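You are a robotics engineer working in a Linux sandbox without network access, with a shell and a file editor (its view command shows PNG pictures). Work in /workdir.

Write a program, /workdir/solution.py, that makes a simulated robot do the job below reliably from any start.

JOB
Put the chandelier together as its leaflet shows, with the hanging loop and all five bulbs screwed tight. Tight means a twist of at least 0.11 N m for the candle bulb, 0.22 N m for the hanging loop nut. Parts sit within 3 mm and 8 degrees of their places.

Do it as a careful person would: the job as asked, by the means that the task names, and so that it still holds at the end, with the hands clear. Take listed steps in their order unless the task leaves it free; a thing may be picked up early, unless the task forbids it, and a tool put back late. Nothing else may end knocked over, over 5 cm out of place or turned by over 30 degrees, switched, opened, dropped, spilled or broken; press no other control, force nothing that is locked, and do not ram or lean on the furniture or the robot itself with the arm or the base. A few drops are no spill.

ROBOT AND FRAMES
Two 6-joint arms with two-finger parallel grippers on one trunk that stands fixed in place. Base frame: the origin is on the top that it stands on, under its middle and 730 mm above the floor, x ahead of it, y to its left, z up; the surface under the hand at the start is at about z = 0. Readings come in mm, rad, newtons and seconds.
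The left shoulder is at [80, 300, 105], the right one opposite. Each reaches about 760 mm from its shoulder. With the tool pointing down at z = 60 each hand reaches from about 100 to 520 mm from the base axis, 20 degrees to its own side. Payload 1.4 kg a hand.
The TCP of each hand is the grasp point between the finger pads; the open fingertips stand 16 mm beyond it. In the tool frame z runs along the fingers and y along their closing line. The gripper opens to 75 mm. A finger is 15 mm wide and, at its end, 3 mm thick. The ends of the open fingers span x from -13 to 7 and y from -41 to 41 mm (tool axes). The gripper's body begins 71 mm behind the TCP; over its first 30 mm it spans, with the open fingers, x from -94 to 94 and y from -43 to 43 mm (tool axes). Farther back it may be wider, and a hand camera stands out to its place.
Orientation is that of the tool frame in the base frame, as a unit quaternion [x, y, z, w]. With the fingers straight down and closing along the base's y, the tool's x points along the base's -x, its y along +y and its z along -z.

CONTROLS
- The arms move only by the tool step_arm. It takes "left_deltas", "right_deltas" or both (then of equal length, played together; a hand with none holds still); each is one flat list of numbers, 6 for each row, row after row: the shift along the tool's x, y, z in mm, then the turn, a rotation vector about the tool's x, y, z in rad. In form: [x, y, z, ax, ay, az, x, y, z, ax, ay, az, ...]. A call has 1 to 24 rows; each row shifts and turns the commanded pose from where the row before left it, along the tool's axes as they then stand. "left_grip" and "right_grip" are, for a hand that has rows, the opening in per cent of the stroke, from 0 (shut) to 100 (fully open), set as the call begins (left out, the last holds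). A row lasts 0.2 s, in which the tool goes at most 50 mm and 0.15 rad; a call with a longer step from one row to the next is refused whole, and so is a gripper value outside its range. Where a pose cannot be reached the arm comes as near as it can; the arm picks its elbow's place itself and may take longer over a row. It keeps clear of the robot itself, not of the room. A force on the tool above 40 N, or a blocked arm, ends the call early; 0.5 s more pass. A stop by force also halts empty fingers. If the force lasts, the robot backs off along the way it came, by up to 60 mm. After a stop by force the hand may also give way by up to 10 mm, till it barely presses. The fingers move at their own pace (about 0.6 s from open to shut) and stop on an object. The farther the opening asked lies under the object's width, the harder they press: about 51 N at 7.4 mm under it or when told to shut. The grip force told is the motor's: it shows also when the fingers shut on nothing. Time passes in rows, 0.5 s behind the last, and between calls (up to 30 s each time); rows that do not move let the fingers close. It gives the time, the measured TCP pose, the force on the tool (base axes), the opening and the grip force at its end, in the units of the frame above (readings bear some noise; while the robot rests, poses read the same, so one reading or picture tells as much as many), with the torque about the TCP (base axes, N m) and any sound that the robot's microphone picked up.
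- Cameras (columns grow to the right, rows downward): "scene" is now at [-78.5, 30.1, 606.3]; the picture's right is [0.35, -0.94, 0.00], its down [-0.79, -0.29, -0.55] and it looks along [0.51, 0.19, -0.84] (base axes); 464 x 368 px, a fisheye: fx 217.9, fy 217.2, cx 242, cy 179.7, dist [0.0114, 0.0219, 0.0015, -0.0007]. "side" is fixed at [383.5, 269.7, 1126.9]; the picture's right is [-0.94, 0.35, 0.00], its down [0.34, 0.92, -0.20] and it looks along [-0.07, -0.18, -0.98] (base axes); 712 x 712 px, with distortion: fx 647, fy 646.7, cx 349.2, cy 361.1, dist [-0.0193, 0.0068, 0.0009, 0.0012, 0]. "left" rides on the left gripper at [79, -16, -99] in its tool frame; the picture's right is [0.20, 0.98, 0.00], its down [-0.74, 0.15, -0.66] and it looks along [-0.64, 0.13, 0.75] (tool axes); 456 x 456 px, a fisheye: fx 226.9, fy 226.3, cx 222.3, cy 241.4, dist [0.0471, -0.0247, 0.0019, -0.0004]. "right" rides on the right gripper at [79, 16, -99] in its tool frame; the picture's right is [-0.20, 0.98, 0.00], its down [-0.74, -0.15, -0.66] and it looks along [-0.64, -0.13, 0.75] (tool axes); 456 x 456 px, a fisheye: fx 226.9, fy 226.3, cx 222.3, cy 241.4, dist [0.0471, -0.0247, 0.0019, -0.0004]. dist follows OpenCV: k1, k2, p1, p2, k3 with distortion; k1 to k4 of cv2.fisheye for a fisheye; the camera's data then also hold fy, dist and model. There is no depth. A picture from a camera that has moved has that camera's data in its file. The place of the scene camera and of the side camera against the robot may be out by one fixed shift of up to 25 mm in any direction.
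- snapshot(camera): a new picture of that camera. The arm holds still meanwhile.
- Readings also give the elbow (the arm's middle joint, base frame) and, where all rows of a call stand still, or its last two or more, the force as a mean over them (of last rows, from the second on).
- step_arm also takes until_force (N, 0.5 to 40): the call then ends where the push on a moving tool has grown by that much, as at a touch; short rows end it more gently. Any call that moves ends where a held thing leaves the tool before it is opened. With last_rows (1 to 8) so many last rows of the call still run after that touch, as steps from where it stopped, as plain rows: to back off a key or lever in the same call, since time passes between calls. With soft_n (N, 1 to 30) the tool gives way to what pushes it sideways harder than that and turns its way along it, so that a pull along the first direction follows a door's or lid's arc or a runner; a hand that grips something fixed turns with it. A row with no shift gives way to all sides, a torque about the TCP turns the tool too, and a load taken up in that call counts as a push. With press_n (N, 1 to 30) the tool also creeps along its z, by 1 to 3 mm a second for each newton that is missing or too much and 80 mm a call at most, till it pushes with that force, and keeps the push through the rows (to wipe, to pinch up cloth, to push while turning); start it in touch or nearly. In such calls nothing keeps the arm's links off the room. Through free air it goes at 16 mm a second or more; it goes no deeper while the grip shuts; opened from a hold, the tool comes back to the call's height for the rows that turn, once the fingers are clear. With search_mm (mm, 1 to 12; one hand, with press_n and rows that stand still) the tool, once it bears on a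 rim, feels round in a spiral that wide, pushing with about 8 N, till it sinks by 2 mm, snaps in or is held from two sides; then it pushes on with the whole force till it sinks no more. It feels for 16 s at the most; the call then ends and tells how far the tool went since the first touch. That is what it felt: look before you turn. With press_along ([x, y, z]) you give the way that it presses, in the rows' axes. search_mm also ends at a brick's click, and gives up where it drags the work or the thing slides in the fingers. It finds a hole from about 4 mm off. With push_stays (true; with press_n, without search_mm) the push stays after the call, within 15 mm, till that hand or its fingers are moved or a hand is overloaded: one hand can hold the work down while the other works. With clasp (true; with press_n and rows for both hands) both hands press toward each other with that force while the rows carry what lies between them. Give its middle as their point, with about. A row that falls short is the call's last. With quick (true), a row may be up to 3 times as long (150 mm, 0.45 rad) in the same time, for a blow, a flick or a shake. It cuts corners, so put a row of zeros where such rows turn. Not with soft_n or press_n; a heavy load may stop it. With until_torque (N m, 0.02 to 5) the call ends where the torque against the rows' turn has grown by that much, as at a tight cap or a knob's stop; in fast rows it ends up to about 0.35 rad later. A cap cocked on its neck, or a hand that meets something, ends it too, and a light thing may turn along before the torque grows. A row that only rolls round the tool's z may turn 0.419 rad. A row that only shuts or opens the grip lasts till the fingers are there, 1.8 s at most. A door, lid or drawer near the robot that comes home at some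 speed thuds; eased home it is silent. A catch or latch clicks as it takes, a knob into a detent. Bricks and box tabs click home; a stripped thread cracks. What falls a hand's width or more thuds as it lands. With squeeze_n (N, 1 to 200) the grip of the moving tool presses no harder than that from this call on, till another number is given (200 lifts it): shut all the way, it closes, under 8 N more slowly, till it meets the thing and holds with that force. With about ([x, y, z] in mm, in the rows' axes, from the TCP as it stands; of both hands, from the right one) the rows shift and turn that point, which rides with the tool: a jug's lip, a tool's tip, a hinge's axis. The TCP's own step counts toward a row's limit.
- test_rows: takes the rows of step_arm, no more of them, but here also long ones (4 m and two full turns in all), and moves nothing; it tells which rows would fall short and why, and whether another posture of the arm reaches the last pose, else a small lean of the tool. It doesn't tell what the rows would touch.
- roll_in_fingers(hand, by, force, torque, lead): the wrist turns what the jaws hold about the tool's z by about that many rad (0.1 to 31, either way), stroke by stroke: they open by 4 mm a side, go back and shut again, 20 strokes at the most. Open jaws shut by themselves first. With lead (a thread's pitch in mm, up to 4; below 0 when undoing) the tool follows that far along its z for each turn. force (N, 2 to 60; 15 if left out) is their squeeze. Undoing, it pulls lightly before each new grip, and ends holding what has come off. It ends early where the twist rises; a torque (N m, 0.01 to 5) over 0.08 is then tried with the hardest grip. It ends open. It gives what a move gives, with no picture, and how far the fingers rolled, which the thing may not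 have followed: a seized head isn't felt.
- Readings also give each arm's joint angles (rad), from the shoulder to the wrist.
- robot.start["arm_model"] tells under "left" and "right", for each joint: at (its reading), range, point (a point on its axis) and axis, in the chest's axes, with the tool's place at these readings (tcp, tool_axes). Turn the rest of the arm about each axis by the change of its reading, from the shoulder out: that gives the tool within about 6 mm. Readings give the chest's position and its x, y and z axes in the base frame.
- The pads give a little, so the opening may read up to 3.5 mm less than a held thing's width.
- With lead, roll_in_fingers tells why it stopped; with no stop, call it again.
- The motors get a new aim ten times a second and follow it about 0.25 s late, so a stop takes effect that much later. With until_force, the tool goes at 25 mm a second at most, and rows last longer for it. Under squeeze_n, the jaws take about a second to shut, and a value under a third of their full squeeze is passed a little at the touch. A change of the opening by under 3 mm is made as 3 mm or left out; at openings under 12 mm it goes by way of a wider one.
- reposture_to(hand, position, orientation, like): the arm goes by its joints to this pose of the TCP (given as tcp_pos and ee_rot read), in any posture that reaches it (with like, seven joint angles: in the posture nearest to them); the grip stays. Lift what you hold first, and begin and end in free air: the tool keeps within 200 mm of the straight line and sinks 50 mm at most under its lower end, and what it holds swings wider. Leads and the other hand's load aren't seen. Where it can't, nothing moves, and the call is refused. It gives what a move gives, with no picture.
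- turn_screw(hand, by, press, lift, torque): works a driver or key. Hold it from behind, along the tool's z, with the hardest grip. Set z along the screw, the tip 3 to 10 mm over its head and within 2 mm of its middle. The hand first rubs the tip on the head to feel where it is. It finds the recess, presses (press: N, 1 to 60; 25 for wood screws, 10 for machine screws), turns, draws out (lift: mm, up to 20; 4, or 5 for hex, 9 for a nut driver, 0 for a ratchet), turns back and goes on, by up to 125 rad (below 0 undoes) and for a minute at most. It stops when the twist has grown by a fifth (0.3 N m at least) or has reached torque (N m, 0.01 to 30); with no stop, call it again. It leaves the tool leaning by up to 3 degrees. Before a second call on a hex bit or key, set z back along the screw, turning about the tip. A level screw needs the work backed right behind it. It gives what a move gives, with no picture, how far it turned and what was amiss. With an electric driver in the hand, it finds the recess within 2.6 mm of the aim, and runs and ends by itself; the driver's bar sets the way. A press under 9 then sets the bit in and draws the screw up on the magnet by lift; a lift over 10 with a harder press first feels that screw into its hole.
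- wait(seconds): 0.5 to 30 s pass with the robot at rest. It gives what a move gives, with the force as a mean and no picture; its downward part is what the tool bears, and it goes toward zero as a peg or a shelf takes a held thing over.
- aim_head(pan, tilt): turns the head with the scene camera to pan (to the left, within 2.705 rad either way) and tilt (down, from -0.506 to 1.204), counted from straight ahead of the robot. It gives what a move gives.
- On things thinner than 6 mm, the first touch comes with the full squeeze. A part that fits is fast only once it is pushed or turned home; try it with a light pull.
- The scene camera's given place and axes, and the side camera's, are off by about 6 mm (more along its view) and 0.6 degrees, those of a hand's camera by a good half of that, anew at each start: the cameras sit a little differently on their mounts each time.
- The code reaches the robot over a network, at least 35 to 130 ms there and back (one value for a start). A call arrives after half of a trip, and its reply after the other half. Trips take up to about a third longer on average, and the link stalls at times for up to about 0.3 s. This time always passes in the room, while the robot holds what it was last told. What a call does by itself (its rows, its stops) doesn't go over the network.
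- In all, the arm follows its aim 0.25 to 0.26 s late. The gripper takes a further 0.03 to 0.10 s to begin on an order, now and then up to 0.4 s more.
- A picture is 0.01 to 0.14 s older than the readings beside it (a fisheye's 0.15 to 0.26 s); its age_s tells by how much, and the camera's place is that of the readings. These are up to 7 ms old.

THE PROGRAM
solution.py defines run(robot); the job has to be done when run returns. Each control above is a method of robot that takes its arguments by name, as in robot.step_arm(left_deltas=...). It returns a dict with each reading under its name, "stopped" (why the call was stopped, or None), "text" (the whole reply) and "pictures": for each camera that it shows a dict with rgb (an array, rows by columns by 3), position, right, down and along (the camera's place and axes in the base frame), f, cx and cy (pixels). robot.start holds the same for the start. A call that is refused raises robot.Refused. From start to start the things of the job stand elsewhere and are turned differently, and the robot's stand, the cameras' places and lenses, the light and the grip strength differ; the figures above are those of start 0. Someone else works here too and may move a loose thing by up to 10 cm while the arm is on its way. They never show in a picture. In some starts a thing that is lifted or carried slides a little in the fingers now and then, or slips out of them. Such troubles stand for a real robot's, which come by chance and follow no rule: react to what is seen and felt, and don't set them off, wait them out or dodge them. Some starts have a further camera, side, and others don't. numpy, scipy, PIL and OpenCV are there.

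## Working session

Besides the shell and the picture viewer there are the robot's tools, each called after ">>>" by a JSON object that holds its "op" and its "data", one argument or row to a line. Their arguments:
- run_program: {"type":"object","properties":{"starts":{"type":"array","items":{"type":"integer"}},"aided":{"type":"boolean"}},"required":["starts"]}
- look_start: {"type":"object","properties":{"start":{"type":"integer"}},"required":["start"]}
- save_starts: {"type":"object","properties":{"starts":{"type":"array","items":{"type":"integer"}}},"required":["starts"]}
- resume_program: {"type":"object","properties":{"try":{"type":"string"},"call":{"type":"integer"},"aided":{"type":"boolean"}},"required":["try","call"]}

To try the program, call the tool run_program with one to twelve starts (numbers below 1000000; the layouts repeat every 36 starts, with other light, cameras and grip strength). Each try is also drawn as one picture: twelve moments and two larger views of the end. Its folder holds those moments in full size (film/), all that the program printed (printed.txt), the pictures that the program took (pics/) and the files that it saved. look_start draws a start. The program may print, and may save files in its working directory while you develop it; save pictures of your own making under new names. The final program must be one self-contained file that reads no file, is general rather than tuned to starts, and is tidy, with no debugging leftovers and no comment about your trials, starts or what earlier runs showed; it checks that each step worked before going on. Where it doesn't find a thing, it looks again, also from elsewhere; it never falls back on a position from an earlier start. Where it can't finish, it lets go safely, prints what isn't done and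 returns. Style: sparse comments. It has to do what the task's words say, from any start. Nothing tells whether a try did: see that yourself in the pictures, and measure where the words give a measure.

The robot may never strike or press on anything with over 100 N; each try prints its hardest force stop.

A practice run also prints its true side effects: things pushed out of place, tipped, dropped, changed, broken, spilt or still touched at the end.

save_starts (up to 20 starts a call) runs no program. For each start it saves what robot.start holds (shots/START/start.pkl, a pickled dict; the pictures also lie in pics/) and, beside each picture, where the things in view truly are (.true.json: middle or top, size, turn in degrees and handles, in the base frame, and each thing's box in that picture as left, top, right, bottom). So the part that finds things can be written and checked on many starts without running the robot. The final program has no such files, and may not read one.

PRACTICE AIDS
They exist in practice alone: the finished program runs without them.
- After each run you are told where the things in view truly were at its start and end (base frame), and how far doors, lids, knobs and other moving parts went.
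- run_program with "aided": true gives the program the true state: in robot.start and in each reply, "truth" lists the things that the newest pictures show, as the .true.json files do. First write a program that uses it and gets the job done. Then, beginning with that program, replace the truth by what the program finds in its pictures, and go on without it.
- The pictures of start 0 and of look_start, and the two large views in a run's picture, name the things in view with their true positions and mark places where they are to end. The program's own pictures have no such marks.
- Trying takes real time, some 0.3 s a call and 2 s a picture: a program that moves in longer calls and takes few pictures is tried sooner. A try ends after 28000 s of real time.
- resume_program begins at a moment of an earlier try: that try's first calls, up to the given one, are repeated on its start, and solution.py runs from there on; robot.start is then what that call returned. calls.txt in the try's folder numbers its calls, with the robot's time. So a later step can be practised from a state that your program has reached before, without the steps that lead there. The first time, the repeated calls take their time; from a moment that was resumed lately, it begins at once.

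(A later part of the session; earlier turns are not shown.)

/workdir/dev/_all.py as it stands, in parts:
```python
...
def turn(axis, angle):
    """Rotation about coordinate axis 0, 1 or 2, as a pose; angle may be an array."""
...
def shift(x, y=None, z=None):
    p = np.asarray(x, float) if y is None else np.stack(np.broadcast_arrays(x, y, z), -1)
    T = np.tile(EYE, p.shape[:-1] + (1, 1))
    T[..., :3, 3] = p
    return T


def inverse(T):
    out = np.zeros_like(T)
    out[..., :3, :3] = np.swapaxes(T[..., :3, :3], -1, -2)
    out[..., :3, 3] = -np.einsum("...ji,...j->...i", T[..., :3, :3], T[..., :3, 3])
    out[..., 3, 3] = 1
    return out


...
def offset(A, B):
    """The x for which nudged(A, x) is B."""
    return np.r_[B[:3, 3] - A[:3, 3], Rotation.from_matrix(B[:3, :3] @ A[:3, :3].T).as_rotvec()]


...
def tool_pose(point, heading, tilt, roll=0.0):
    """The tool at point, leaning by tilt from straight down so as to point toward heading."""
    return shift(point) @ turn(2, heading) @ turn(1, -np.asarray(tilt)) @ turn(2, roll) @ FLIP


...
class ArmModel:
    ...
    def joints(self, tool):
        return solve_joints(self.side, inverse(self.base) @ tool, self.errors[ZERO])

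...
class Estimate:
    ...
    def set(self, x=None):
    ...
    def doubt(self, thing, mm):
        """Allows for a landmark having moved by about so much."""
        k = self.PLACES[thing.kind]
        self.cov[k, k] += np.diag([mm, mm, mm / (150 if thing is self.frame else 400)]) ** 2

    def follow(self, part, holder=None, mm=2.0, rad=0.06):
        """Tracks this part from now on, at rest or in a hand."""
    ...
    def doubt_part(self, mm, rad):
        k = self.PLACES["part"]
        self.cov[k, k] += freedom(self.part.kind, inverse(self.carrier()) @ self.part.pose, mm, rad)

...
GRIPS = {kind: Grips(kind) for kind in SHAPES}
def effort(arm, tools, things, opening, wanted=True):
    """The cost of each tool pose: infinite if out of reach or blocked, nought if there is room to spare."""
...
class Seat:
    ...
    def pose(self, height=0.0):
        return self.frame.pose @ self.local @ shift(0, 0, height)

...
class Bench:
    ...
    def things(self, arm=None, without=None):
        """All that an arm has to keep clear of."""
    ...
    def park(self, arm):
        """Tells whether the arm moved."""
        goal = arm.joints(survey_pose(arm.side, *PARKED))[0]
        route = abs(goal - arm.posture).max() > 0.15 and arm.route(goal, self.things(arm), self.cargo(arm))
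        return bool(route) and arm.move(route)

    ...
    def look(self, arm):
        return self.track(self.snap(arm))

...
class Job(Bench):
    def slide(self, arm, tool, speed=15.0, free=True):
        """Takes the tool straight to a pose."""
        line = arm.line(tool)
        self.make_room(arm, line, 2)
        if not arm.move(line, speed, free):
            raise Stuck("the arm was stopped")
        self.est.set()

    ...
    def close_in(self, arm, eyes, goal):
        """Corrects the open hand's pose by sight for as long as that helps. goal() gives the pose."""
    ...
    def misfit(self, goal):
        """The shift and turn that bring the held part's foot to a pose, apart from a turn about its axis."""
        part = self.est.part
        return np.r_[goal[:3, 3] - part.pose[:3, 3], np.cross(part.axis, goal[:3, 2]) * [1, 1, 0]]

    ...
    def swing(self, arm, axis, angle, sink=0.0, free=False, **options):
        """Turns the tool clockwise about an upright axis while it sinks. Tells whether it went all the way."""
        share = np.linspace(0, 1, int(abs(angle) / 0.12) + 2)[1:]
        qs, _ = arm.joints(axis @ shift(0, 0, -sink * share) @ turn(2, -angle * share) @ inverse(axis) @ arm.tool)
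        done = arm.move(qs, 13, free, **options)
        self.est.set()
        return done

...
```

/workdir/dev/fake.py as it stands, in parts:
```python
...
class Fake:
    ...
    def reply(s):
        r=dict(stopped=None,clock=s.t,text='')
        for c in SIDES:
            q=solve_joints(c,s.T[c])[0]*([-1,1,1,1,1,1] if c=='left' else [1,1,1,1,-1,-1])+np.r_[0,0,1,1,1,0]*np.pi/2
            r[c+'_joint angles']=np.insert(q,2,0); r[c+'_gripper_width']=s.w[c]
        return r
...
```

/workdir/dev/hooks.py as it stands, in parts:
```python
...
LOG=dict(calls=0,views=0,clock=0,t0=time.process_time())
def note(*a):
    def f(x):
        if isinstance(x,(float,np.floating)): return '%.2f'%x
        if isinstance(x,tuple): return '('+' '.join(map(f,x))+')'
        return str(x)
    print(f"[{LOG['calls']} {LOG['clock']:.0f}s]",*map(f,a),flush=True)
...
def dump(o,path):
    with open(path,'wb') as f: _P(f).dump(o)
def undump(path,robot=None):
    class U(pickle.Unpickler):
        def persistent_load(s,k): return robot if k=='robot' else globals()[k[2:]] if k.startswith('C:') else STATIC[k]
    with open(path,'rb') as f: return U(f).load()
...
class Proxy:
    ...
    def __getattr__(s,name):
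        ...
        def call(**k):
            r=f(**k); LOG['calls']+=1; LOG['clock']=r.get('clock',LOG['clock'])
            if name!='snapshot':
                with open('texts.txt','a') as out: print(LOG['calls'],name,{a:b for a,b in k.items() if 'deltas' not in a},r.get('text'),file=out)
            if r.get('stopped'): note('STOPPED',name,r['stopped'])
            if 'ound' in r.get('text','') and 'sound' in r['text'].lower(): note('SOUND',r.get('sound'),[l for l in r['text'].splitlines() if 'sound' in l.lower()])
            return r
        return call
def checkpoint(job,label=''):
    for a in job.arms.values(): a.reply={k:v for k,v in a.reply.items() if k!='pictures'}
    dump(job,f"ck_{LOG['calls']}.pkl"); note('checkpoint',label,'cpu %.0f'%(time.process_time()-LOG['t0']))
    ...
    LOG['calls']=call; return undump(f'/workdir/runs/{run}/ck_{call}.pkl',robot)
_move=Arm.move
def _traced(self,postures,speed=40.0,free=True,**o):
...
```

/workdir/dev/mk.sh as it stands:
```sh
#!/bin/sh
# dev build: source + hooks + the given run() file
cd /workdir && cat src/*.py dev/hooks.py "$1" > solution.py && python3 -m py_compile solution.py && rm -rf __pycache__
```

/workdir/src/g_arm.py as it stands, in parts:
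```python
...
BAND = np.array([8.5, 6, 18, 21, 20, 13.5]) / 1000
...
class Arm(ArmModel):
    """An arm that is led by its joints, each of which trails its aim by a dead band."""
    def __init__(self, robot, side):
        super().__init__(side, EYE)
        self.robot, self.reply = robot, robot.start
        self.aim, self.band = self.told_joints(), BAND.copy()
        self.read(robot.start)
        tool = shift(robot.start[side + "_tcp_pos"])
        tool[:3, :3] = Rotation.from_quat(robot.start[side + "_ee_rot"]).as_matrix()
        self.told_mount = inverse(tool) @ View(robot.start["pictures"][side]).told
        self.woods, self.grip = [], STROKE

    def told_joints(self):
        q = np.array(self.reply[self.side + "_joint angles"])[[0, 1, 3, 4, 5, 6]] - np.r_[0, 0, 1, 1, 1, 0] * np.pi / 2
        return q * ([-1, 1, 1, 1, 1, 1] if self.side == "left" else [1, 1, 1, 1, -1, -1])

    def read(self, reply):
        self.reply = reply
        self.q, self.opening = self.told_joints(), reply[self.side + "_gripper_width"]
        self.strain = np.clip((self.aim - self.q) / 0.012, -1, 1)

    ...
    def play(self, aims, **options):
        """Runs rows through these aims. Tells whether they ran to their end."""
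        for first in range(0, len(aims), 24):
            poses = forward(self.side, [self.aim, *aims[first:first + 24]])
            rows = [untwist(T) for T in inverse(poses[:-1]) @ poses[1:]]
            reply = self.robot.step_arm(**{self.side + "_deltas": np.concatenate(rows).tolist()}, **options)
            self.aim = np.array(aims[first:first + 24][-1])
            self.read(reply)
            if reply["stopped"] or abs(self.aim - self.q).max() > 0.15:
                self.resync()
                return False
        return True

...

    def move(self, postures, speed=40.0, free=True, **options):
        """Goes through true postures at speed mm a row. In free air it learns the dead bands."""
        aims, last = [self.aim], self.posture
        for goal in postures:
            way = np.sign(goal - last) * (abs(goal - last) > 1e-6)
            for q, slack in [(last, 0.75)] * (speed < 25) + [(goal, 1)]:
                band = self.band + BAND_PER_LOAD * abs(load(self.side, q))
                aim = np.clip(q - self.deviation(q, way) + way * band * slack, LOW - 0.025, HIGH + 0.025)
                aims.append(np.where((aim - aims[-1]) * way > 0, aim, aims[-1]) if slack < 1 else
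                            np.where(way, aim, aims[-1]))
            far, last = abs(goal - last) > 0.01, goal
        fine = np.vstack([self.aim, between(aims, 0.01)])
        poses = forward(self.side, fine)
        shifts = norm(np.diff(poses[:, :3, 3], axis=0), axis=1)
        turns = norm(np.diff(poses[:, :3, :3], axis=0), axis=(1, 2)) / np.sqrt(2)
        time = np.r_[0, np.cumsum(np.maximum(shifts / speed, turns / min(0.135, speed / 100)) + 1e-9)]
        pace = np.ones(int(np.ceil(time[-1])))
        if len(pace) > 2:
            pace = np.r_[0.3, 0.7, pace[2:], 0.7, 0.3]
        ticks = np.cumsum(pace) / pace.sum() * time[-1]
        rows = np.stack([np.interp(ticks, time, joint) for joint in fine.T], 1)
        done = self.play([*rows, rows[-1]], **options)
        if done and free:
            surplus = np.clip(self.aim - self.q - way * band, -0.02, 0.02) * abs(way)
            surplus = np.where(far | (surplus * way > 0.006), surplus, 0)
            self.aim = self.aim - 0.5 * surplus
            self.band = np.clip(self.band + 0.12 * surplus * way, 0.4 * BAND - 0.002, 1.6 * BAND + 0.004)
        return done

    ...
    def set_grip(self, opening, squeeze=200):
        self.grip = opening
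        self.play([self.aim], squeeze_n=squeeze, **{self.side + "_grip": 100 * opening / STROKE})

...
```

```bash
cd /workdir && python3 - <<'E'
p='src/g_arm.py'; s=open(p).read()
a=s.index('            if reply["stopped"] or abs'); b=s.index('    def move(self')
s=s[:a]+'''            if reply["stopped"] or "out of reach" in reply["text"] or abs(self.aim - self.q).max() > 0.15:
                self.aim, self.unsure = self.q.copy(), np.ones(6, bool)
                return False
        return True

'''+s[b:]
s=s.replace("""        self.aim, self.band = self.told_joints(), BAND.copy()
""","""        self.aim, self.band, self.unsure = self.told_joints(), BAND.copy(), np.zeros(6, bool)
""")
s=s.replace("""            surplus = np.clip(self.aim - self.q - way * band, -0.02, 0.02) * abs(way)
            surplus = np.where(far | (surplus * way > 0.006), surplus, 0)
            self.aim = self.aim - 0.5 * surplus
""","""            surplus = (self.aim - self.q - way * band) * abs(way)
            found = surplus * (far & self.unsure)
            surplus = np.clip(np.where(far | (surplus * way > 0.006), surplus - found, 0), -0.02, 0.02)
            self.aim, self.unsure = self.aim - found - 0.5 * surplus, self.unsure & ~far
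""")
open(p,'w').write(s)
p='dev/hooks.py'; s=open(p).read()
a=s.index('def checkpoint'); b=s.index('_move=Arm.move')
s=s[:a]+'''def _key(r): return '%.1f %s'%(r['clock'],np.round(r['right_joint angles'][:2]+r['left_joint angles'][:2],2).tolist())
def checkpoint(job,label=''):
    for a in job.arms.values(): a.reply={k:v for k,v in a.reply.items() if k!='pictures'}
    dump(job,f"ck_{LOG['calls']}.pkl"); note('checkpoint',label,'cpu %.0f'%(time.process_time()-LOG['t0']))
def resume(robot,*options):
    """options: (run, call, clock); the one whose clock fits is taken"""
    run,call,_=min(options,key=lambda o:abs(o[2]-robot.start['clock'])); print('resumed',run,call,robot.start['clock'])
    LOG['calls']=call; b=undump(f'/workdir/runs/{run}/ck_{call}.pkl',robot)
    for a in b.arms.values(): a.__dict__.setdefault('unsure',np.zeros(6,bool))
    return b
'''+s[b:]
s=s.replace("""            if r.get('stopped'): note('STOPPED',name,r['stopped'])
""","""            if r.get('stopped'): note('STOPPED',name,r['stopped'])
            for l in r.get('text','').splitlines():
                if name!='snapshot' and not l.startswith(('left_','right_','clock','chest','head')) and 'joints allow' not in l: note('TEXT',l[:200])
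""")
s=s.replace("""            if 'ound' in r.get('text','') and 'sound' in r['text'].lower(): note('SOUND',r.get('sound'),[l for l in r['text'].splitlines() if 'sound' in l.lower()])
""","")
open(p,'w').write(s)
E
cat > dev/r_thread.py <<'E'
def state(b,arm,seat,label):
    e=b.misfit(seat.pose()); r=arm.reply
    note(label,'height %.2f'%-e[2],'aside',e[:2],'lean',(e[3:5]*1000).round(),'frame',b.est.x[72:75]*[1,1,1000],'F',r[arm.side+'_ft_force'],'M',r[arm.side+'_moment'],'w',arm.opening)
def room(b,arm,seat,tool,sign):
    axis=seat.pose(); angles=np.arange(1,40)*0.08
    cost=effort(arm,axis@turn(2,-sign*angles)@inverse(axis)@tool,b.things(arm),47)
    return 0.08*np.argmax(np.r_[cost,99]>5)
def strokes(b,arm,seat,count,pitch=1.8,**options):
    est=b.est; part=est.part; total=0
    hold=inverse(part.pose)@arm.tool; th=np.arctan2(hold[2,0],-hold[2,2]); note('theta',np.degrees(th))
    hold=tool_pose((0,0,43),0,-th)@shift(4,0,-2)
    def nominal():
        h=-b.misfit(seat.pose())[2]; L=inverse(seat.pose(h))@arm.tool
        return seat.pose(h)@turn(2,np.arctan2(L[1,1],L[0,1])-np.pi/2)@hold
    note('check',offset(arm.tool,nominal()))
    for k in range(count):
        ang=room(b,arm,seat,arm.tool,1)
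        done=b.swing(arm,seat.pose(),ang,pitch*ang/6.28+0.5,**options); total+=ang
        est.doubt_part(0.7,0.02); est.doubt(b.frame,2.0)
        b.look(arm); state(b,arm,seat,'swung %.0f total %.0f %s'%(np.degrees(ang),np.degrees(total),done))
        arm.set_grip(52); est.follow(part,None,0.5,0.02); est.doubt(b.frame,0.5)
        T=nominal(); ang=room(b,arm,seat,T,-1); axis=seat.pose()
        qs,_=arm.joints(axis@turn(2,np.linspace(0,ang,int(ang/.12)+2)[1:])@inverse(axis)@T)
        arm.move(qs,13); est.set()
        b.close_in(arm,[arm],nominal)
        state(b,arm,seat,'   free')
        arm.set_grip(0,GRIPS[seat.kind].squeeze); est.follow(part,arm.side,0.5,0.02)
        checkpoint(b)
def run(robot):
    import traceback
    robot=Proxy(robot); LOG['save']=True
    try:
        b=resume(robot,('016_start0',91,152),('016_start1',76,146)); seat=b.seat; arm=b.arms['right']
        b.park(b.arms['left'])
        b.slide(arm,shift(0,0,-2)@arm.tool,8,False)
        strokes(b,arm,seat,17)
    except Exception: traceback.print_exc(file=sys.stdout)
E
dev/mk.sh dev/r_thread.py; ls runs/016_start*/ck*|head -30
```

```text
runs/016_start0/ck_118.pkl
runs/016_start0/ck_136.pkl
runs/016_start0/ck_154.pkl
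runs/016_start0/ck_172.pkl
runs/016_start0/ck_190.pkl
runs/016_start0/ck_208.pkl
runs/016_start0/ck_226.pkl
runs/016_start0/ck_244.pkl
runs/016_start0/ck_54.pkl
runs/016_start0/ck_91.pkl
runs/016_start1/ck_104.pkl
runs/016_start1/ck_115.pkl
runs/016_start1/ck_133.pkl
runs/016_start1/ck_150.pkl
runs/016_start1/ck_169.pkl
runs/016_start1/ck_186.pkl
runs/016_start1/ck_197.pkl
runs/016_start1/ck_215.pkl
runs/016_start1/ck_53.pkl
runs/016_start1/ck_76.pkl
```

>>> {"op": "resume_program", "data": {
  "try": "016_start0",
  "call": 91
}}

```text
start 0: the program ran to its end; ended at 380 s after 139 calls; force stops 0; side effects: chandelier body is still touched; chandelier bulb is still touched; picture: runs/017_start0/film.png
truly, at the start (base frame, mm): chandelier frame middle [397.0, 90.0, 115.0], turned -90.0 degrees; brass drip cup middle [485.0, 465.0, 27.0], turned -90.0 degrees; candle sleeve middle [201.0, 173.0, 40.0], turned 144.0 degrees; brass drip cup middle [485.0, 380.0, 27.0], turned -90.0 degrees; candle sleeve middle [227.0, 80.0, 40.0], turned -51.0 degrees; brass drip cup middle [485.0, 295.0, 27.0], turned -90.0 degrees; candle sleeve middle [196.0, 335.0, 40.0], turned 12.0 degrees; brass drip cup middle [400.0, 465.0, 27.0], turned -90.0 degrees; candle sleeve middle [310.0, 383.0, 40.0], turned -50.0 degrees; brass drip cup middle [400.0, 380.0, 27.0], turned -90.0 degrees; candle sleeve middle [274.0, 260.0, 40.0], turned -63.0 degrees; brass column foot middle [164.0, -73.0, 8.0], turned -172.0 degrees; wooden column vase middle [376.0, -356.0, 25.0], turned 25.0 degrees; green column ball middle [523.0, -361.0, 17.0], turned 171.0 degrees; brass column neck middle [233.0, -347.0, 8.0], turned 150.0 degrees; candle bulb middle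 [162.0, -235.0, 17.0], turned 127.0 degrees
truly, at the end (base frame, mm): chandelier frame middle [360.0, 13.0, 115.0], turned -139.0 degrees; brass drip cup middle [485.0, 465.0, 27.0], turned -90.0 degrees; candle sleeve middle [201.0, 173.0, 40.0], turned 144.0 degrees; brass drip cup middle [485.0, 380.0, 27.0], turned -90.0 degrees; candle sleeve middle [227.0, 80.0, 40.0], turned -51.0 degrees; brass drip cup middle [485.0, 295.0, 27.0], turned -90.0 degrees; candle sleeve middle [196.0, 335.0, 40.0], turned 12.0 degrees; brass drip cup middle [400.0, 465.0, 27.0], turned -90.0 degrees; candle sleeve middle [310.0, 383.0, 40.0], turned -50.0 degrees; brass drip cup middle [400.0, 380.0, 27.0], turned -90.0 degrees; candle sleeve middle [274.0, 260.0, 40.0], turned -63.0 degrees; brass column foot middle [164.0, -73.0, 8.0], turned -172.0 degrees; wooden column vase middle [376.0, -356.0, 25.0], turned 25.0 degrees; green column ball middle [523.0, -361.0, 17.0], turned 171.0 degrees; brass column neck middle [233.0, -347.0, 8.0], turned 150.0 degrees; candle bulb middle [162.0, -235.0, 17.0], turned 126.0 degrees
  0.01  0.  ]
[191 343s] grasp error [-1.3   0.79  1.31  0.    0.    0.  ]
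[193 345s] grasp error [-2.26 -0.02  0.99 -0.01  0.02  0.  ]
[193 345s]    free height 0.29 aside [-0.69  1.95] lean [20.  6.] frame [ 348.52   27.12 -836.09] F [6.3, 3.1, 2.6] M [-0.19, 0.05, -0.07] w 51.60
[194 347s] checkpoint  cpu 22
[196 348s] swung 0 total 1481 True height 0.28 aside [-0.92  2.46] lean [23. 12.] frame [ 348.57   27.51 -837.86] F [5.7, 1.5, 1.5] M [0.05, 0.08, 0.09] w 33.20
[199 350s] grasp error [-0.42  0.73  0.9   0.01  0.01  0.  ]
[199 350s]    free height 0.04 aside [-1.09  2.77] lean [25.  8.] frame [ 348.75   28.05 -835.98] F [-5.1, -5.1, -3.9] M [0.05, -0.14, 0.01] w 52.20
[200 352s] checkpoint  cpu 23
[202 354s] swung 0 total 1481 True height 0.43 aside [-1.02  3.56] lean [35. 12.] frame [ 348.09   27.82 -838.03] F [6.9, 3.3, 2.8] M [-0.13, 0.22, 0.22] w 33.20
[205 356s] grasp error [-0.58  1.08  1.21  0.01  0.    0.  ]
[207 357s] grasp error [-0.43  0.68  0.84  0.01  0.   -0.  ]
[207 357s]    free height 0.40 aside [-0.82  3.34] lean [41.  6.] frame [ 348.2    27.55 -837.11] F [2.4, 0.3, -3.3] M [-0.13, -0.03, 0.0] w 52.20
[208 360s] checkpoint  cpu 24
[210 361s] swung 0 total 1481 True height 0.29 aside [-0.82  2.92] lean [37.  9.] frame [ 348.42   27.62 -836.7 ] F [7.5, 3.1, 4.3] M [-0.06, 0.2, 0.2] w 33.20
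[213 363s] grasp error [-1.38  2.2   1.91  0.    0.01  0.  ]
[215 365s] grasp error [-1.47  1.23  0.94 -0.02  0.03 -0.  ]
[217 366s] grasp error [-0.8   0.63  0.17 -0.03  0.02 -0.  ]
[217 366s]    free height 0.25 aside [-1.04  2.61] lean [30. 11.] frame [ 348.5    27.86 -836.45] F [-0.2, 1.2, 3.3] M [-0.11, -0.14, -0.07] w 52.20
[218 368s] checkpoint  cpu 25
[220 369s] swung 0 total 1481 True height 0.09 aside [-0.95  2.05] lean [29. 14.] frame [ 347.75   27.95 -834.21] F [7.9, 3.7, 3.1] M [-0.24, 0.09, 0.28] w 33.20
[223 372s] grasp error [ 0.4  -0.42 -0.54 -0.    0.01  0.  ]
[223 372s]    free height 0.36 aside [-0.94  1.83] lean [28. 14.] frame [ 348.02   27.73 -836.19] F [-3.0, -3.9, -3.0] M [0.17, -0.07, 0.09] w 52.00
[224 374s] checkpoint  cpu 26
[226 375s] swung 0 total 1481 True height 0.04 aside [-0.69  1.68] lean [31. 16.] frame [ 347.93   28.05 -831.79] F [6.8, 2.0, 3.9] M [-0.01, 0.16, 0.26] w 33.20
[229 378s] grasp error [-1.4  -0.14  0.19 -0.    0.02  0.  ]
[229 378s]    free height 0.00 aside [-0.64  1.51] lean [30. 11.] frame [ 347.82   27.89 -831.47] F [-0.9, 0.9, 3.5] M [-0.17, 0.04, -0.08] w 52.20
[230 380s] checkpoint  cpu 26
```

```bash
cd /workdir; grep -v "checkpoint" runs/017_start0/printed.txt | cut -c1-200 | head -90
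```

```text
resumed 016_start0 91 152.2
[93 156s] theta -57.49
[93 156s] check [-0.04 -0.37  0.27  0.    0.01 -0.  ]
[95 160s] swung 101 total 101 True height 6.90 aside [-0.26  0.61] lean [13. -1.] frame [379.88  95.28   1.26] F [1.7, -6.9, -4.6] M [-0.29, 0.2, 0.06] w 33.40
[98 167s] grasp error [-1.77 -2.6  -2.58 -0.01  0.01 -0.  ]
[100 168s] grasp error [ 0.92 -0.01  0.16  0.   -0.01  0.  ]
[100 168s]    free height 7.11 aside [-0.02  1.04] lean [16. -5.] frame [379.85  95.74   3.88] F [-8.4, -1.7, -3.9] M [-0.03, -0.09, -0.03] w 52.40
[103 176s] swung 138 total 238 True height 6.16 aside [ 1.25 -0.16] lean [  4. -12.] frame [379.4   96.24  -0.08] F [2.6, -6.9, -2.5] M [-0.24, 0.16, 0.07] w 33.40
[106 182s] grasp error [-0.01 -1.05 -1.6  -0.   -0.    0.  ]
[108 184s] grasp error [-0.47 -0.2  -1.5  -0.01  0.   -0.  ]
[110 185s] grasp error [ 1.68  1.62 -1.58  0.01 -0.02  0.  ]
[110 185s]    free height 6.09 aside [ 0.55 -0.11] lean [10. -8.] frame [379.02  96.32   3.85] F [-8.9, -2.8, -4.4] M [-0.01, -0.18, 0.03] w 52.20
[113 193s] retry part (0.29 106) (0.33 112)
[113 193s] swung 138 total 376 True height 4.50 aside [ 3.   -3.55] lean [-12.  -2.] frame [379.02  96.32   3.85] F [0.9, -7.2, -1.2] M [-0.08, 0.18, 0.09] w 33.40
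[116 200s] grasp error [-2.58  2.12  1.12  0.    0.01  0.  ]
[118 201s] grasp error [ 1.39  0.73 -0.2  -0.01 -0.   -0.  ]
[120 203s] grasp error [ 0.39 -1.13 -0.51 -0.02  0.02 -0.  ]
[120 203s]    free height 5.16 aside [ 0.67 -0.49] lean [ -4. -14.] frame [377.39  97.06 -14.04] F [-5.9, -3.5, -3.7] M [-0.09, -0.06, -0.03] w 52.20
[123 211s] swung 142 total 518 True height 4.29 aside [-1.    0.84] lean [13.  8.] frame [376.62  97.71 -22.23] F [2.5, -7.7, -4.0] M [-0.23, 0.22, 0.08] w 32.40
[126 217s] grasp error [-0.36 -0.19 -0.58 -0.    0.    0.  ]
[126 217s]    free height 4.35 aside [0.32 0.46] lean [20. -4.] frame [377.14  97.21 -19.18] F [-7.2, -1.5, -2.8] M [-0.07, -0.09, -0.08] w 52.40
[129 225s] swung 138 total 655 True height 3.28 aside [0.18 0.29] lean [  2. -16.] frame [376.58  97.34 -22.96] F [2.5, -7.8, 0.0] M [-0.23, 0.2, 0.06] w 33.60
[132 231s] grasp error [ 0.46 -0.2   0.35  0.   -0.   -0.  ]
[132 231s]    free height 3.43 aside [ 0.56 -0.05] lean [  4. -14.] frame [376.75  97.12 -20.13] F [-8.6, -2.1, -4.4] M [-0.1, -0.11, -0.05] w 51.60
[135 239s] swung 138 total 793 True height 2.56 aside [-0.32  0.52] lean [9. 0.] frame [375.66  97.73 -31.08] F [1.8, -6.0, -3.3] M [-0.24, 0.14, 0.13] w 33.60
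[138 246s] grasp error [ 1.57 -0.02 -0.14 -0.   -0.    0.  ]
[140 247s] grasp error [ 1.21  0.05 -0.65 -0.    0.   -0.  ]
[140 247s]    free height 2.62 aside [-0.09  0.51] lean [14.  2.] frame [376.06  97.58 -29.32] F [-6.1, -0.3, -2.9] M [-0.08, -0.11, -0.02] w 52.40
[143 255s] retry part (0.28 104) (0.32 104)
[143 255s] swung 138 total 930 True height 1.00 aside [ 2.35 -1.72] lean [  4. -10.] frame [376.06  97.58 -29.32] F [2.2, -6.4, -1.5] M [-0.21, 0.18, 0.05] w 33.60
[146 262s] grasp error [-1.81  1.48 -0.23 -0.    0.   -0.  ]
[148 263s] grasp error [ 0.83  0.72 -0.59 -0.    0.   -0.  ]
[148 263s]    free height 1.49 aside [ 0.65 -0.2 ] lean [ 11. -12.] frame [374.98  98.01 -36.85] F [-7.2, -2.3, -3.1] M [-0.07, -0.17, -0.06] w 52.40
[151 271s] swung 142 total 1073 True height 0.60 aside [ 0.28 -0.13] lean [ -8. -13.] frame [373.11  99.12 -63.95] F [0.4, -8.4, 0.4] M [-0.16, 0.21, 0.05] w 33.20
[154 278s] grasp error [-1.1  -1.1   0.03 -0.    0.    0.  ]
[156 279s] grasp error [ 1.12 -0.02 -1.05  0.   -0.    0.  ]
[156 279s]    free height 0.65 aside [ 0.42 -0.61] lean [-4. -7.] frame [373.19  98.61 -61.38] F [-7.4, -2.6, -3.8] M [-0.04, -0.03, -0.06] w 52.20
[159 288s] retry part (0.19 87) (0.34 83)
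[159 288s] swung 142 total 1215 True height -1.19 aside [-2.06  2.18] lean [  -1. -156.] frame [ 369.53   99.   -139.01] F [3.5, -4.9, 0.1] M [-0.05, 0.14, 0.22] w 32.00
[162 295s] retry part (0.06 116) (0.24 112)
[162 295s] grasp error [ 0.28  2.39  0.42  0.01  0.   -0.  ]
[164 297s] retry part (0.08 118) (0.31 121)
[164 297s] grasp error [-0.06  1.18 -0.8  -0.01 -0.   -0.  ]
[164 297s]    free height -1.19 aside [-2.06  2.18] lean [  -1. -156.] frame [ 369.53   99.   -139.01] F [-8.0, -2.4, -4.2] M [-0.07, -0.11, -0.06] w 52.00
[167 305s] retry 0 (0.09 754) (0.09 742) (0.39 405) (0.45 401)
[167 305s] retry 1 (0.09 754) (0.24 743) (0.39 405) (0.42 434)
[167 305s] retry 2 (0.09 754) (0.72 734) (0.39 405) (0.56 363)
[167 305s] retry part (0.22 78) (0.29 79)
[167 305s] swung 142 total 1357 True height -1.33 aside [-20.     5.95] lean [-96. 144.] frame [ 366.     45.   -698.13] F [4.5, -7.3, -0.5] M [-0.22, 0.16, 0.23] w 31.60
[170 314s] retry part (0.09 153) (0.13 151)
[170 314s] grasp error [-0.88  0.58  0.29  0.01  0.   -0.  ]
[170 314s]    free height -1.33 aside [-20.     5.95] lean [-96. 144.] frame [ 366.     45.   -698.13] F [-6.9, -3.6, -3.7] M [-0.05, -0.11, -0.11] w 51.60
[173 322s] retry part (0.08 119) (0.08 116)
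[173 322s] swung 124 total 1481 True height -0.76 aside [ 7.17 10.32] lean [181.  32.] frame [ 366.     45.   -698.13] F [7.0, -5.8, 0.4] M [-0.25, 0.1, 0.4] w 31.20
[176 329s] retry part (0.07 142) (0.18 145)
[176 329s] grasp error [ 8.54 -3.1  -2.39 -0.01 -0.03  0.  ]
[178 331s] retry part (0.07 141) (0.39 106)
[178 331s] grasp error [-9.42 -1.    0.28 -0.   -0.02  0.  ]
[180 333s] retry part (0.29 115) (0.41 118)
[180 333s] grasp error [-3.88  0.67  3.23  0.02  0.   -0.  ]
[182 335s] grasp error [-5.19  1.61  1.97  0.01 -0.   -0.  ]
[183 337s]    free height 0.42 aside [-0.94  2.18] lean [25.  7.] frame [ 348.41   27.21 -837.96] F [-5.2, -3.0, -3.3] M [0.0, -0.22, 0.02] w 52.20
[186 340s] swung 0 total 1481 True height 0.19 aside [-0.76  1.86] lean [22.  8.] frame [ 348.34   26.86 -835.54] F [3.6, 1.7, 1.4] M [-0.01, 0.1, 0.09] w 33.60
[189 342s] grasp error [-1.98  1.84  1.59  0.    0.01  0.  ]
[191 343s] grasp error [-1.3   0.79  1.31  0.    0.    0.  ]
[193 345s] grasp error [-2.26 -0.02  0.99 -0.01  0.02  0.  ]
[193 345s]    free height 0.29 aside [-0.69  1.95] lean [20.  6.] frame [ 348.52   27.12 -836.09] F [6.3, 3.1, 2.6] M [-0.19, 0.05, -0.07] w 51.60
[196 348s] swung 0 total 1481 True height 0.28 aside [-0.92  2.46] lean [23. 12.] frame [ 348.57   27.51 -837.86] F [5.7, 1.5, 1.5] M [0.05, 0.08, 0.09] w 33.20
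[199 350s] grasp error [-0.42  0.73  0.9   0.01  0.01  0.  ]
[199 350s]    free height 0.04 aside [-1.09  2.77] lean [25.  8.] frame [ 348.75   28.05 -835.98] F [-5.1, -5.1, -3.9] M [0.05, -0.14, 0.01] w 52.20
[202 354s] swung 0 total 1481 True height 0.43 aside [-1.02  3.56] lean [35. 12.] frame [ 348.09   27.82 -838.03] F [6.9, 3.3, 2.8] M [-0.13, 0.22, 0.22] w 33.20
[205 356s] grasp error [-0.58  1.08  1.21  0.01  0.    0.  ]
[207 357s] grasp error [-0.43  0.68  0.84  0.01  0.   -0.  ]
[207 357s]    free height 0.40 aside [-0.82  3.34] lean [41.  6.] frame [ 348.2    27.55 -837.11] F [2.4, 0.3, -3.3] M [-0.13, -0.03, 0.0] w 52.20
[210 361s] swung 0 total 1481 True height 0.29 aside [-0.82  2.92] lean [37.  9.] frame [ 348.42   27.62 -836.7 ] F [7.5, 3.1, 4.3] M [-0.06, 0.2, 0.2] w 33.20
[213 363s] grasp error [-1.38  2.2   1.91  0.    0.01  0.  ]
[215 365s] grasp error [-1.47  1.23  0.94 -0.02  0.03 -0.  ]
[217 366s] grasp error [-0.8   0.63  0.17 -0.03  0.02 -0.  ]
[217 366s]    free height 0.25 aside [-1.04  2.61] lean [30. 11.] frame [ 348.5    27.86 -836.45] F [-0.2, 1.2, 3.3] M [-0.11, -0.14, -0.07] w 52.20
[220 369s] swung 0 total 1481 True height 0.09 aside [-0.95  2.05] lean [29. 14.] frame [ 347.75   27.95 -834.21] F [7.9, 3.7, 3.1] M [-0.24, 0.09, 0.28] w 33.20
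[223 372s] grasp error [ 0.4  -0.42 -0.54 -0.    0.01  0.  ]
[223 372s]    free height 0.36 aside [-0.94  1.83] lean [28. 14.] frame [ 348.02   27.73 -836.19] F [-3.0, -3.9, -3.0] M [0.17, -0.07, 0.09] w 52.00
[226 375s] swung 0 total 1481 True height 0.04 aside [-0.69  1.68] lean [31. 16.] frame [ 347.93   28.05 -831.79] F [6.8, 2.0, 3.9] M [-0.01, 0.16, 0.26] w 33.20
[229 378s] grasp error [-1.4  -0.14  0.19 -0.    0.02  0.  ]
[229 378s]    free height 0.00 aside [-0.64  1.51] lean [30. 11.] frame [ 347.82   27.89 -831.47] F [-0.9, 0.9, 3.5] M [-0.17, 0.04, -0.08] w 52.20
```

```bash
cd /workdir && cut -c1-250 runs/017_start0/moves.txt | head -50
```

```text
  92 l v40 F| q  0.23 -0.48  0.09 -0.32  0.02  0.02 | go  1081  -317   -81    30  -394  -829 | miss   -12    -9    11    -6    20    12 | lag    15    -5   -23    27   -26   -21 | band  9  7 17 24 16 15 | mm [-0.9 -0.1 -0.8] [0.7, -0.9, -5.1]
  93 r v 8 c| q  0.75 -0.09  0.36 -1.10  0.64  0.51 | go     0     0     8    -8    -0    -0 | miss    -0    -0    -7     6     0    -3 | lag    10    18    26   -25   -20   -12 | band  9  6 18 19 20 15 | mm [0.1 0.1 2.2] [0.9, -3.6, 4.9]
  94 r v13 c| q  1.27  0.35 -0.25 -0.22 -0.99 -1.42 | go   522   444  -598   870 -1635 -1920 | miss     9     3    -0    -7    -3    27 | lag     3    20   -18    26   -16   -42 | band  9  6 18 19 20 15 | mm [-2.4  2.4 -0.6] [1.7, -6.9, -4.6]
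  97 r v13 F| q  0.66  0.38 -0.29 -0.16  1.01  1.49 | go  -617    30   -33    54  2002  2910 | miss    -4     7   -16     4    -0     2 | lag    -7    20   -11    17    20    14 | band  9  6 18 19 20 15 | mm [3.1 0.6 1.6] [-8.5, -1.1, -3.6]
  99 r v12 c| q  0.66  0.40 -0.30 -0.13  1.01  1.50 | go    -2     6     0    22     0    13 | miss    -1     2    -1     4     4    -2 | lag    -9    21   -11    15    18    16 | band  9  5 17 19 20 14 | mm [-0.4 -0.2 -0. ] [-8.4, -1.7, -3.9]
 102 r v13 c| q  1.27  0.33 -0.20 -0.27 -0.99 -1.40 | go   616   -72   100  -136 -2005 -2910 | miss     7     1     3   -11    -4    30 | lag     5    22   -20    30   -16   -45 | band  9  5 17 19 20 14 | mm [-1.5  1.5 -0.4] [2.6, -6.9, -2.5]
 105 r v13 F| q  0.66  0.40 -0.31 -0.13  1.01  1.52 | go  -619    71  -101   134  2007  2913 | miss    -3     0    -3     1     2    -4 | lag    -8    23   -15    18    18    16 | band  9  5 17 19 20 14 | mm [ 0.7 -0.3  1. ] [-9.4, -2.3, -4.3]
 107 r v12 c| q  0.66  0.40 -0.31 -0.12  1.01  1.52 | go    -2     4     0     8     0    10 | miss    -4    -4    -1    -5     3     4 | lag    -7    27   -15    23    18    11 | band  9  5 16 19 19 15 | mm [ 1.8 -0.   2. ] [-6.0, -1.0, -2.1]
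 109 r v12 c| q  0.66  0.40 -0.30 -0.13  1.01  1.51 | go     0     4     0     0     0   -15 | miss    -3     2    -8    21     3     2 | lag    -7    21   -11     7    18   -17 | band  9  5 16 19 19 15 | mm [-1.4 -2.1  1.5] [-8.9, -2.8, -4.4]
 112 r v13 c| q  1.28  0.32 -0.20 -0.27 -0.99 -1.42 | go   625   -89   123  -157 -2008 -2926 | miss    11    -8     9   -19     4    22 | lag     1    30   -25    37   -23   -37 | band  9  5 16 19 19 15 | mm [-3.9  3.2  0.3] [0.9, -7.2, -1.2]
 115 r v13 F| q  0.66  0.40 -0.30 -0.13  1.01  1.52 | go  -630    83  -105   145  2001  2936 | miss     1    -8    12   -12    -5    -6 | lag   -11    27   -22    25    22    18 | band  9  5 16 19 19 15 | mm [-0.3 -0.4 -0.9] [-8.5, -1.2, -4.3]
 117 r v12 c| q  0.67  0.39 -0.29 -0.15  1.01  1.52 | go     5     0     0     0     9     0 | miss     0     3    -6    14     6    14 | lag    10    25   -17    11    14     6 | band  9  6 18 20 20 16 | mm [-1.3 -0.   1. ] [-7.5, -3.4, -3.0]
 119 r v12 c| q  0.67  0.39 -0.29 -0.14  1.01  1.55 | go     0     0     0     0     0    26 | miss     1     7   -11     6     3    10 | lag     9    20   -10     9    14     7 | band  9  6 18 20 20 16 | mm [0.7 1.6 0.5] [-5.9, -3.5, -3.7]
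 122 r v13 c| q  1.29  0.41 -0.31 -0.13 -1.00 -1.49 | go   616     8   -14    -7 -2019 -3056 | miss     5    -1     5    -9    -2    25 | lag     6    25   -22    30   -17   -41 | band  9  6 18 20 20 16 | mm [-1.3  0.9 -0.3] [2.5, -7.7, -4.0]
 125 r v13 F| q  0.68  0.35 -0.22 -0.24  1.00  1.42 | go  -615   -61    85  -108  2011  2905 | miss    -4    -2    -1    -1     1     3 | lag    -7    24   -17    21    19    14 | band  9  6 18 20 20 16 | mm [ 1.5 -0.7  1.1] [-7.2, -1.5, -2.8]
 128 r v13 c| q  1.29  0.38 -0.27 -0.18 -1.00 -1.47 | go   618    25   -37    53 -2002 -2912 | miss     5     1     4    -9    -7    21 | lag     6    23   -21    29   -13   -36 | band  9  6 18 20 20 15 | mm [-0.9  1.1 -0.3] [2.5, -7.8, 0.0]
 131 r v13 F| q  0.68  0.36 -0.23 -0.23  1.00  1.44 | go  -620   -23    40   -55  2008  2915 | miss    -1     2     1     1     1    -1 | lag    -9    23   -18    20    19    16 | band  9  6 18 20 20 15 | mm [ 0.  -0.2 -0.6] [-8.6, -2.1, -4.4]
 134 r v13 c| q  1.29  0.36 -0.24 -0.22 -0.99 -1.45 | go   615    -4     4    -0 -2001 -2907 | miss     7     2     1   -10    -6    20 | lag     5    22   -19    30   -13   -36 | band  9  6 18 20 20 15 | mm [-1.2  2.2 -0.2] [1.8, -6.0, -3.3]
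 137 r v13 F| q  0.68  0.37 -0.24 -0.21  1.01  1.46 | go  -616     5    -6    -0  2006  2908 | miss    -1    -8    13   -12     1    -8 | lag    -9    28   -24    26    19    19 | band  9  6 18 20 20 15 | mm [-0.5 -0.6 -0.3] [-7.5, -1.7, -4.1]
 139 r v12 c| q  0.68  0.36 -0.23 -0.22  1.01  1.46 | go    -3     0     0     0     0    16 | miss    -1    11   -19    24     3    12 | lag    -9    18    -7     5    17     6 | band  9  7 19 22 20 16 | mm [ 0.1 -0.1  1. ] [-6.1, -0.3, -2.9]
 142 r v13 c| q  1.29  0.35 -0.22 -0.24 -0.99 -1.42 | go   616   -19    26   -47 -2006 -2908 | miss     8    -4     7   -14    -1    26 | lag     4    28   -26    36   -18   -43 | band  9  7 19 22 20 16 | mm [-2.3  1.7 -0.2] [2.2, -6.4, -1.5]
 145 r v13 F| q  0.68  0.39 -0.27 -0.16  1.01  1.51 | go  -622    45   -59    93  2005  2920 | miss    -4     3    -4     9     4     7 | lag    -7    24   -17    17    18    13 | band  9  7 19 22 20 16 | mm [ 0.4 -0.8  0.6] [-8.8, -3.0, -4.0]
 147 r v12 c| q  0.68  0.39 -0.28 -0.16  1.01  1.52 | go     6     0     0     0     0     2 | miss     1     4    -8    12     2    13 | lag     9    22   -12     8    18     4 | band  9  7 19 20 19 16 | mm [-0.8  0.3  0.8] [-7.2, -2.3, -3.1]
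 150 r v13 c| q  1.30  0.40 -0.29 -0.14 -1.00 -1.52 | go   617    -0    -2    -4 -2011 -3058 | miss    11    -2     4   -15     5    22 | lag     1    27   -22    35   -24   -38 | band  9  7 19 20 19 16 | mm [-4.   3.7 -0.8] [0.4, -8.4, 0.4]
 153 r v13 F| q  0.70  0.42 -0.31 -0.13  1.01  1.54 | go  -613    16   -18    23  2006  3051 | miss    -2     0    -1    -2     3     2 | lag    -8    25   -18    21    18    14 | band  9  7 19 20 19 16 | mm [1.  0.2 0.5] [-8.7, -3.0, -4.2]
 155 r v12 c| q  0.69  0.42 -0.30 -0.13  1.01  1.54 | go     0     0     0     8     0     0 | miss    -1     4   -10    12     1     9 | lag    -8    23   -12     9    20     7 | band  9  6 19 21 19 15 | mm [ 0.2 -0.1  1.4] [-7.4, -2.6, -3.8]
 158 r v13 c| q  1.31  0.38 -0.26 -0.19 -1.00 -1.49 | go   614   -43    60   -76 -2009 -3053 | miss     2     2    -2   -31    -7     8 | lag     8    22   -17    52   -11   -23 | band  9  6 19 21 19 15 | mm [1.7 6.3 1. ] [3.5, -4.9, 0.1]
 161 r v13 F| q  0.73  0.40 -0.28 -0.18  1.01  1.50 | go  -587    17   -19    11  2013  3002 | miss    -4    -4     6    -2    -1    -1 | lag    -7    27   -22    22    19    16 | band  9  6 19 21 19 15 | mm [ 0.7 -1.6 -0.2] [-9.3, -2.9, -3.6]
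 163 r v12 c| q  0.72  0.40 -0.27 -0.18  1.03  1.52 | go    -4     6     0     0    23    20 | miss    -1     1    -9    10    -6    -3 | lag    -9    24   -15    13    25    18 | band  9  7 19 21 19 15 | mm [ 0.6 -1.1  1.4] [-8.0, -2.4, -4.2]
 166 r v13 c| q  1.35  0.42 -0.31 -0.13 -1.01 -1.55 | go   630    13   -20    24 -2033 -3081 | miss    -1     8    -5   -31   -20    32 | lag    11    17   -14    53    -1   -48 | band  9  7 19 21 19 15 | mm [4.3 5.3 0.9] [4.5, -7.3, -0.5]
 169 r v13 F| q  0.80  0.15  0.07 -0.70  0.93  0.99 | go  -550  -279   387  -570  1956  2530 | miss    -2     2    -6     6    -2     1 | lag    -9    21   -16    18    20    15 | band  9  7 19 21 19 15 | mm [ 1.1 -0.4  0.6] [-6.9, -3.6, -3.7]
 172 r v13 c| q  1.39  0.39 -0.26 -0.21 -0.99 -1.47 | go   597   228  -325   477 -1920 -2470 | miss    -7    12    -8   -21   -32    24 | lag    17    13   -10    42     9   -39 | band  9  7 19 20 19 15 | mm [7.5 3.  1.9] [7.0, -5.8, 0.4]
 175 r v13 F| q  0.80  0.16  0.07 -0.70  0.93  0.99 | go  -598  -243   338  -492  1950  2469 | miss     9     3    -5     7    28   -16 | lag   -14    20   -16    17     4    23 | band  9  7 19 20 19 15 | mm [-7.7  2.8  2.9] [-9.3, -0.8, -2.6]
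 177 r v12 c| q  0.80  0.16  0.06 -0.69  0.93  1.00 | go   -13     0     0     0   -23    24 | miss     4     0    -2    14    20     1 | lag   -14    20   -15     5   -37    16 | band 10  6 18 19 17 17 | mm [-5.4  0.2  1.7] [-7.1, -2.3, -2.9]
 179 r v12 c| q  0.82  0.16  0.05 -0.64  0.95  1.02 | go    17     0   -10    42     0    23 | miss     0     2    -3    -2   -25    13 | lag    11    18   -15    21    -9     6 | band 10  6 18 19 17 17 | mm [ 4.3 -0.4 -2.4] [-6.3, -4.2, -4.4]
 181 r v12 c| q  0.82  0.16  0.05 -0.63  0.96  1.04 | go    -3     0     0     6    36    10 | miss    -8     0     0    -4   -16     7 | lag    -5    18   -17    23    33    11 | band 10  6 18 19 17 17 | mm [ 5.6 -1.6 -1.6] [-5.1, -1.8, -3.3]
 183 r v12 c| q  0.82  0.16  0.06 -0.64  0.96  1.04 | go     6     0     0     0    19   -15 | miss    -7     1    -4    10    -8     8 | lag    18    18   -15    16    25   -25 | band 10  6 18 19 17 17 | mm [ 3.2 -2.3 -0.6] [-5.2, -3.0, -3.3]
 185 r v13 c| q  0.81  0.16  0.05 -0.62  0.95  1.04 | go     0    -0     2    -2    -0    -0 | miss     0    -1    -0     5     2     0 | lag    10   -21    18   -25   -19   -17 | band 10  6 18 19 17 17 | mm [-1.2 -0.5  0.3] [3.6, 1.7, 1.4]
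 188 r v13 F| q  0.82  0.14  0.08 -0.67  0.94  1.03 | go    11   -23    28   -46    -9   -14 | miss    -6     1     2     1    -3     8 | lag    14   -22    17   -20   -13   -21 | band 10  6 18 19 17 17 | mm [ 2.5 -1.4 -1.2] [7.6, 2.7, 3.8]
 190 r v12 c| q  0.82  0.14  0.08 -0.67  0.94  1.02 | go     3     0     0    -7    11   -10 | miss     0     0     1     4   -11    -1 | lag    11   -22    17   -23    28   -17 | band 11  6 18 19 17 18 | mm [ 0.7 -1.2 -1.7] [5.3, 2.6, 2.4]
 192 r v12 c| q  0.82  0.14  0.09 -0.67  0.94  1.03 | go     0     0     0     0    12     5 | miss    -1    -1     0    -6    -8    14 | lag    11   -20    16   -16    25     6 | band 11  6 18 19 17 18 | mm [ 2.5  0.6 -0. ] [6.3, 3.1, 2.6]
 195 r v13 c| q  0.82  0.13  0.09 -0.68  0.94  1.05 | go     0    -0     2    -2    -0    -0 | miss    -0     0    -2     4     2     2 | lag    12   -21    20   -23   -19   -21 | band 11  6 18 19 17 18 | mm [-0.3 -0.2  0.6] [5.7, 1.5, 1.5]
 198 r v13 F| q  0.82  0.15  0.07 -0.65  0.94  1.04 | go     1    16   -22    24     6    -7 | miss    -1     2     2     2    -9     5 | lag    12    20   -18    18    22   -23 | band 11  6 18 19 17 18 | mm [ 1.4 -1.  -2.3] [-5.1, -5.1, -3.9]
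 201 r v13 c| q  0.82  0.15  0.07 -0.65  0.94  1.05 | go     0    -0     2    -2    -0    -0 | miss     0    -3     3    -0     1    -0 | lag    11   -18    15   -19   -19   -18 | band 11  6 18 19 18 18 | mm [-0.7 -0.5  0.3] [6.9, 3.3, 2.8]
 204 r v13 F| q  0.82  0.15  0.07 -0.66  0.94  1.04 | go     2    -2    -1    -8    10   -12 | miss    -3    -2     1     3    -7     2 | lag    14   -20   -19   -22    21   -19 | band 11  6 18 19 18 18 | mm [ 1.2 -1.4 -0.6] [1.9, -1.2, -3.1]
 206 r v12 c| q  0.82  0.14  0.07 -0.66  0.94  1.03 | go     0     0     0    -5     9    -4 | miss     0     2    -3     5    -6     1 | lag    12   -20   -18   -24    25   -20 | band 11  6 18 19 19 19 | mm [ 0.5 -0.4 -0.5] [2.4, 0.3, -3.3]
 209 r v13 c| q  0.83  0.14  0.07 -0.67  0.94  1.02 | go     0    -0     2    -2    -0    -0 | miss    -1    -3     5    -5     2    -3 | lag    12   -18    13   -14   -21   -16 | band 11  6 18 19 19 19 | mm [-0.3 -0.2  0. ] [7.5, 3.1, 4.3]
 212 r v13 F| q  0.82  0.14  0.08 -0.67  0.94  1.03 | go    -2     3     0     5     1     3 | miss    -7     0     3     3    -2    17 | lag    -6    21    15    16    21     4 | band 11  6 18 19 19 19 | mm [ 2.5 -1.7 -1.3] [-2.6, 0.1, 1.1]
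 214 r v12 c| q  0.82  0.14  0.08 -0.66  0.95  1.06 | go     0     0     0     0    20    26 | miss    -4    -0     0     2    -2    20 | lag    -4    21    13    15    21     1 | band 11  6 18 19 19 19 | mm [ 2.2 -0.7 -0.3] [-1.4, 0.6, 1.9]
 216 r v12 c| q  0.82  0.14  0.08 -0.66  0.96  1.08 | go     0     0     0     0    12     0 | miss    -2     0    -1     1    -1     1 | lag    -4    21    13    16    20     1 | band 11  6 18 19 19 19 | mm [ 0.9 -0.4 -0.1] [-0.2, 1.2, 3.3]
```

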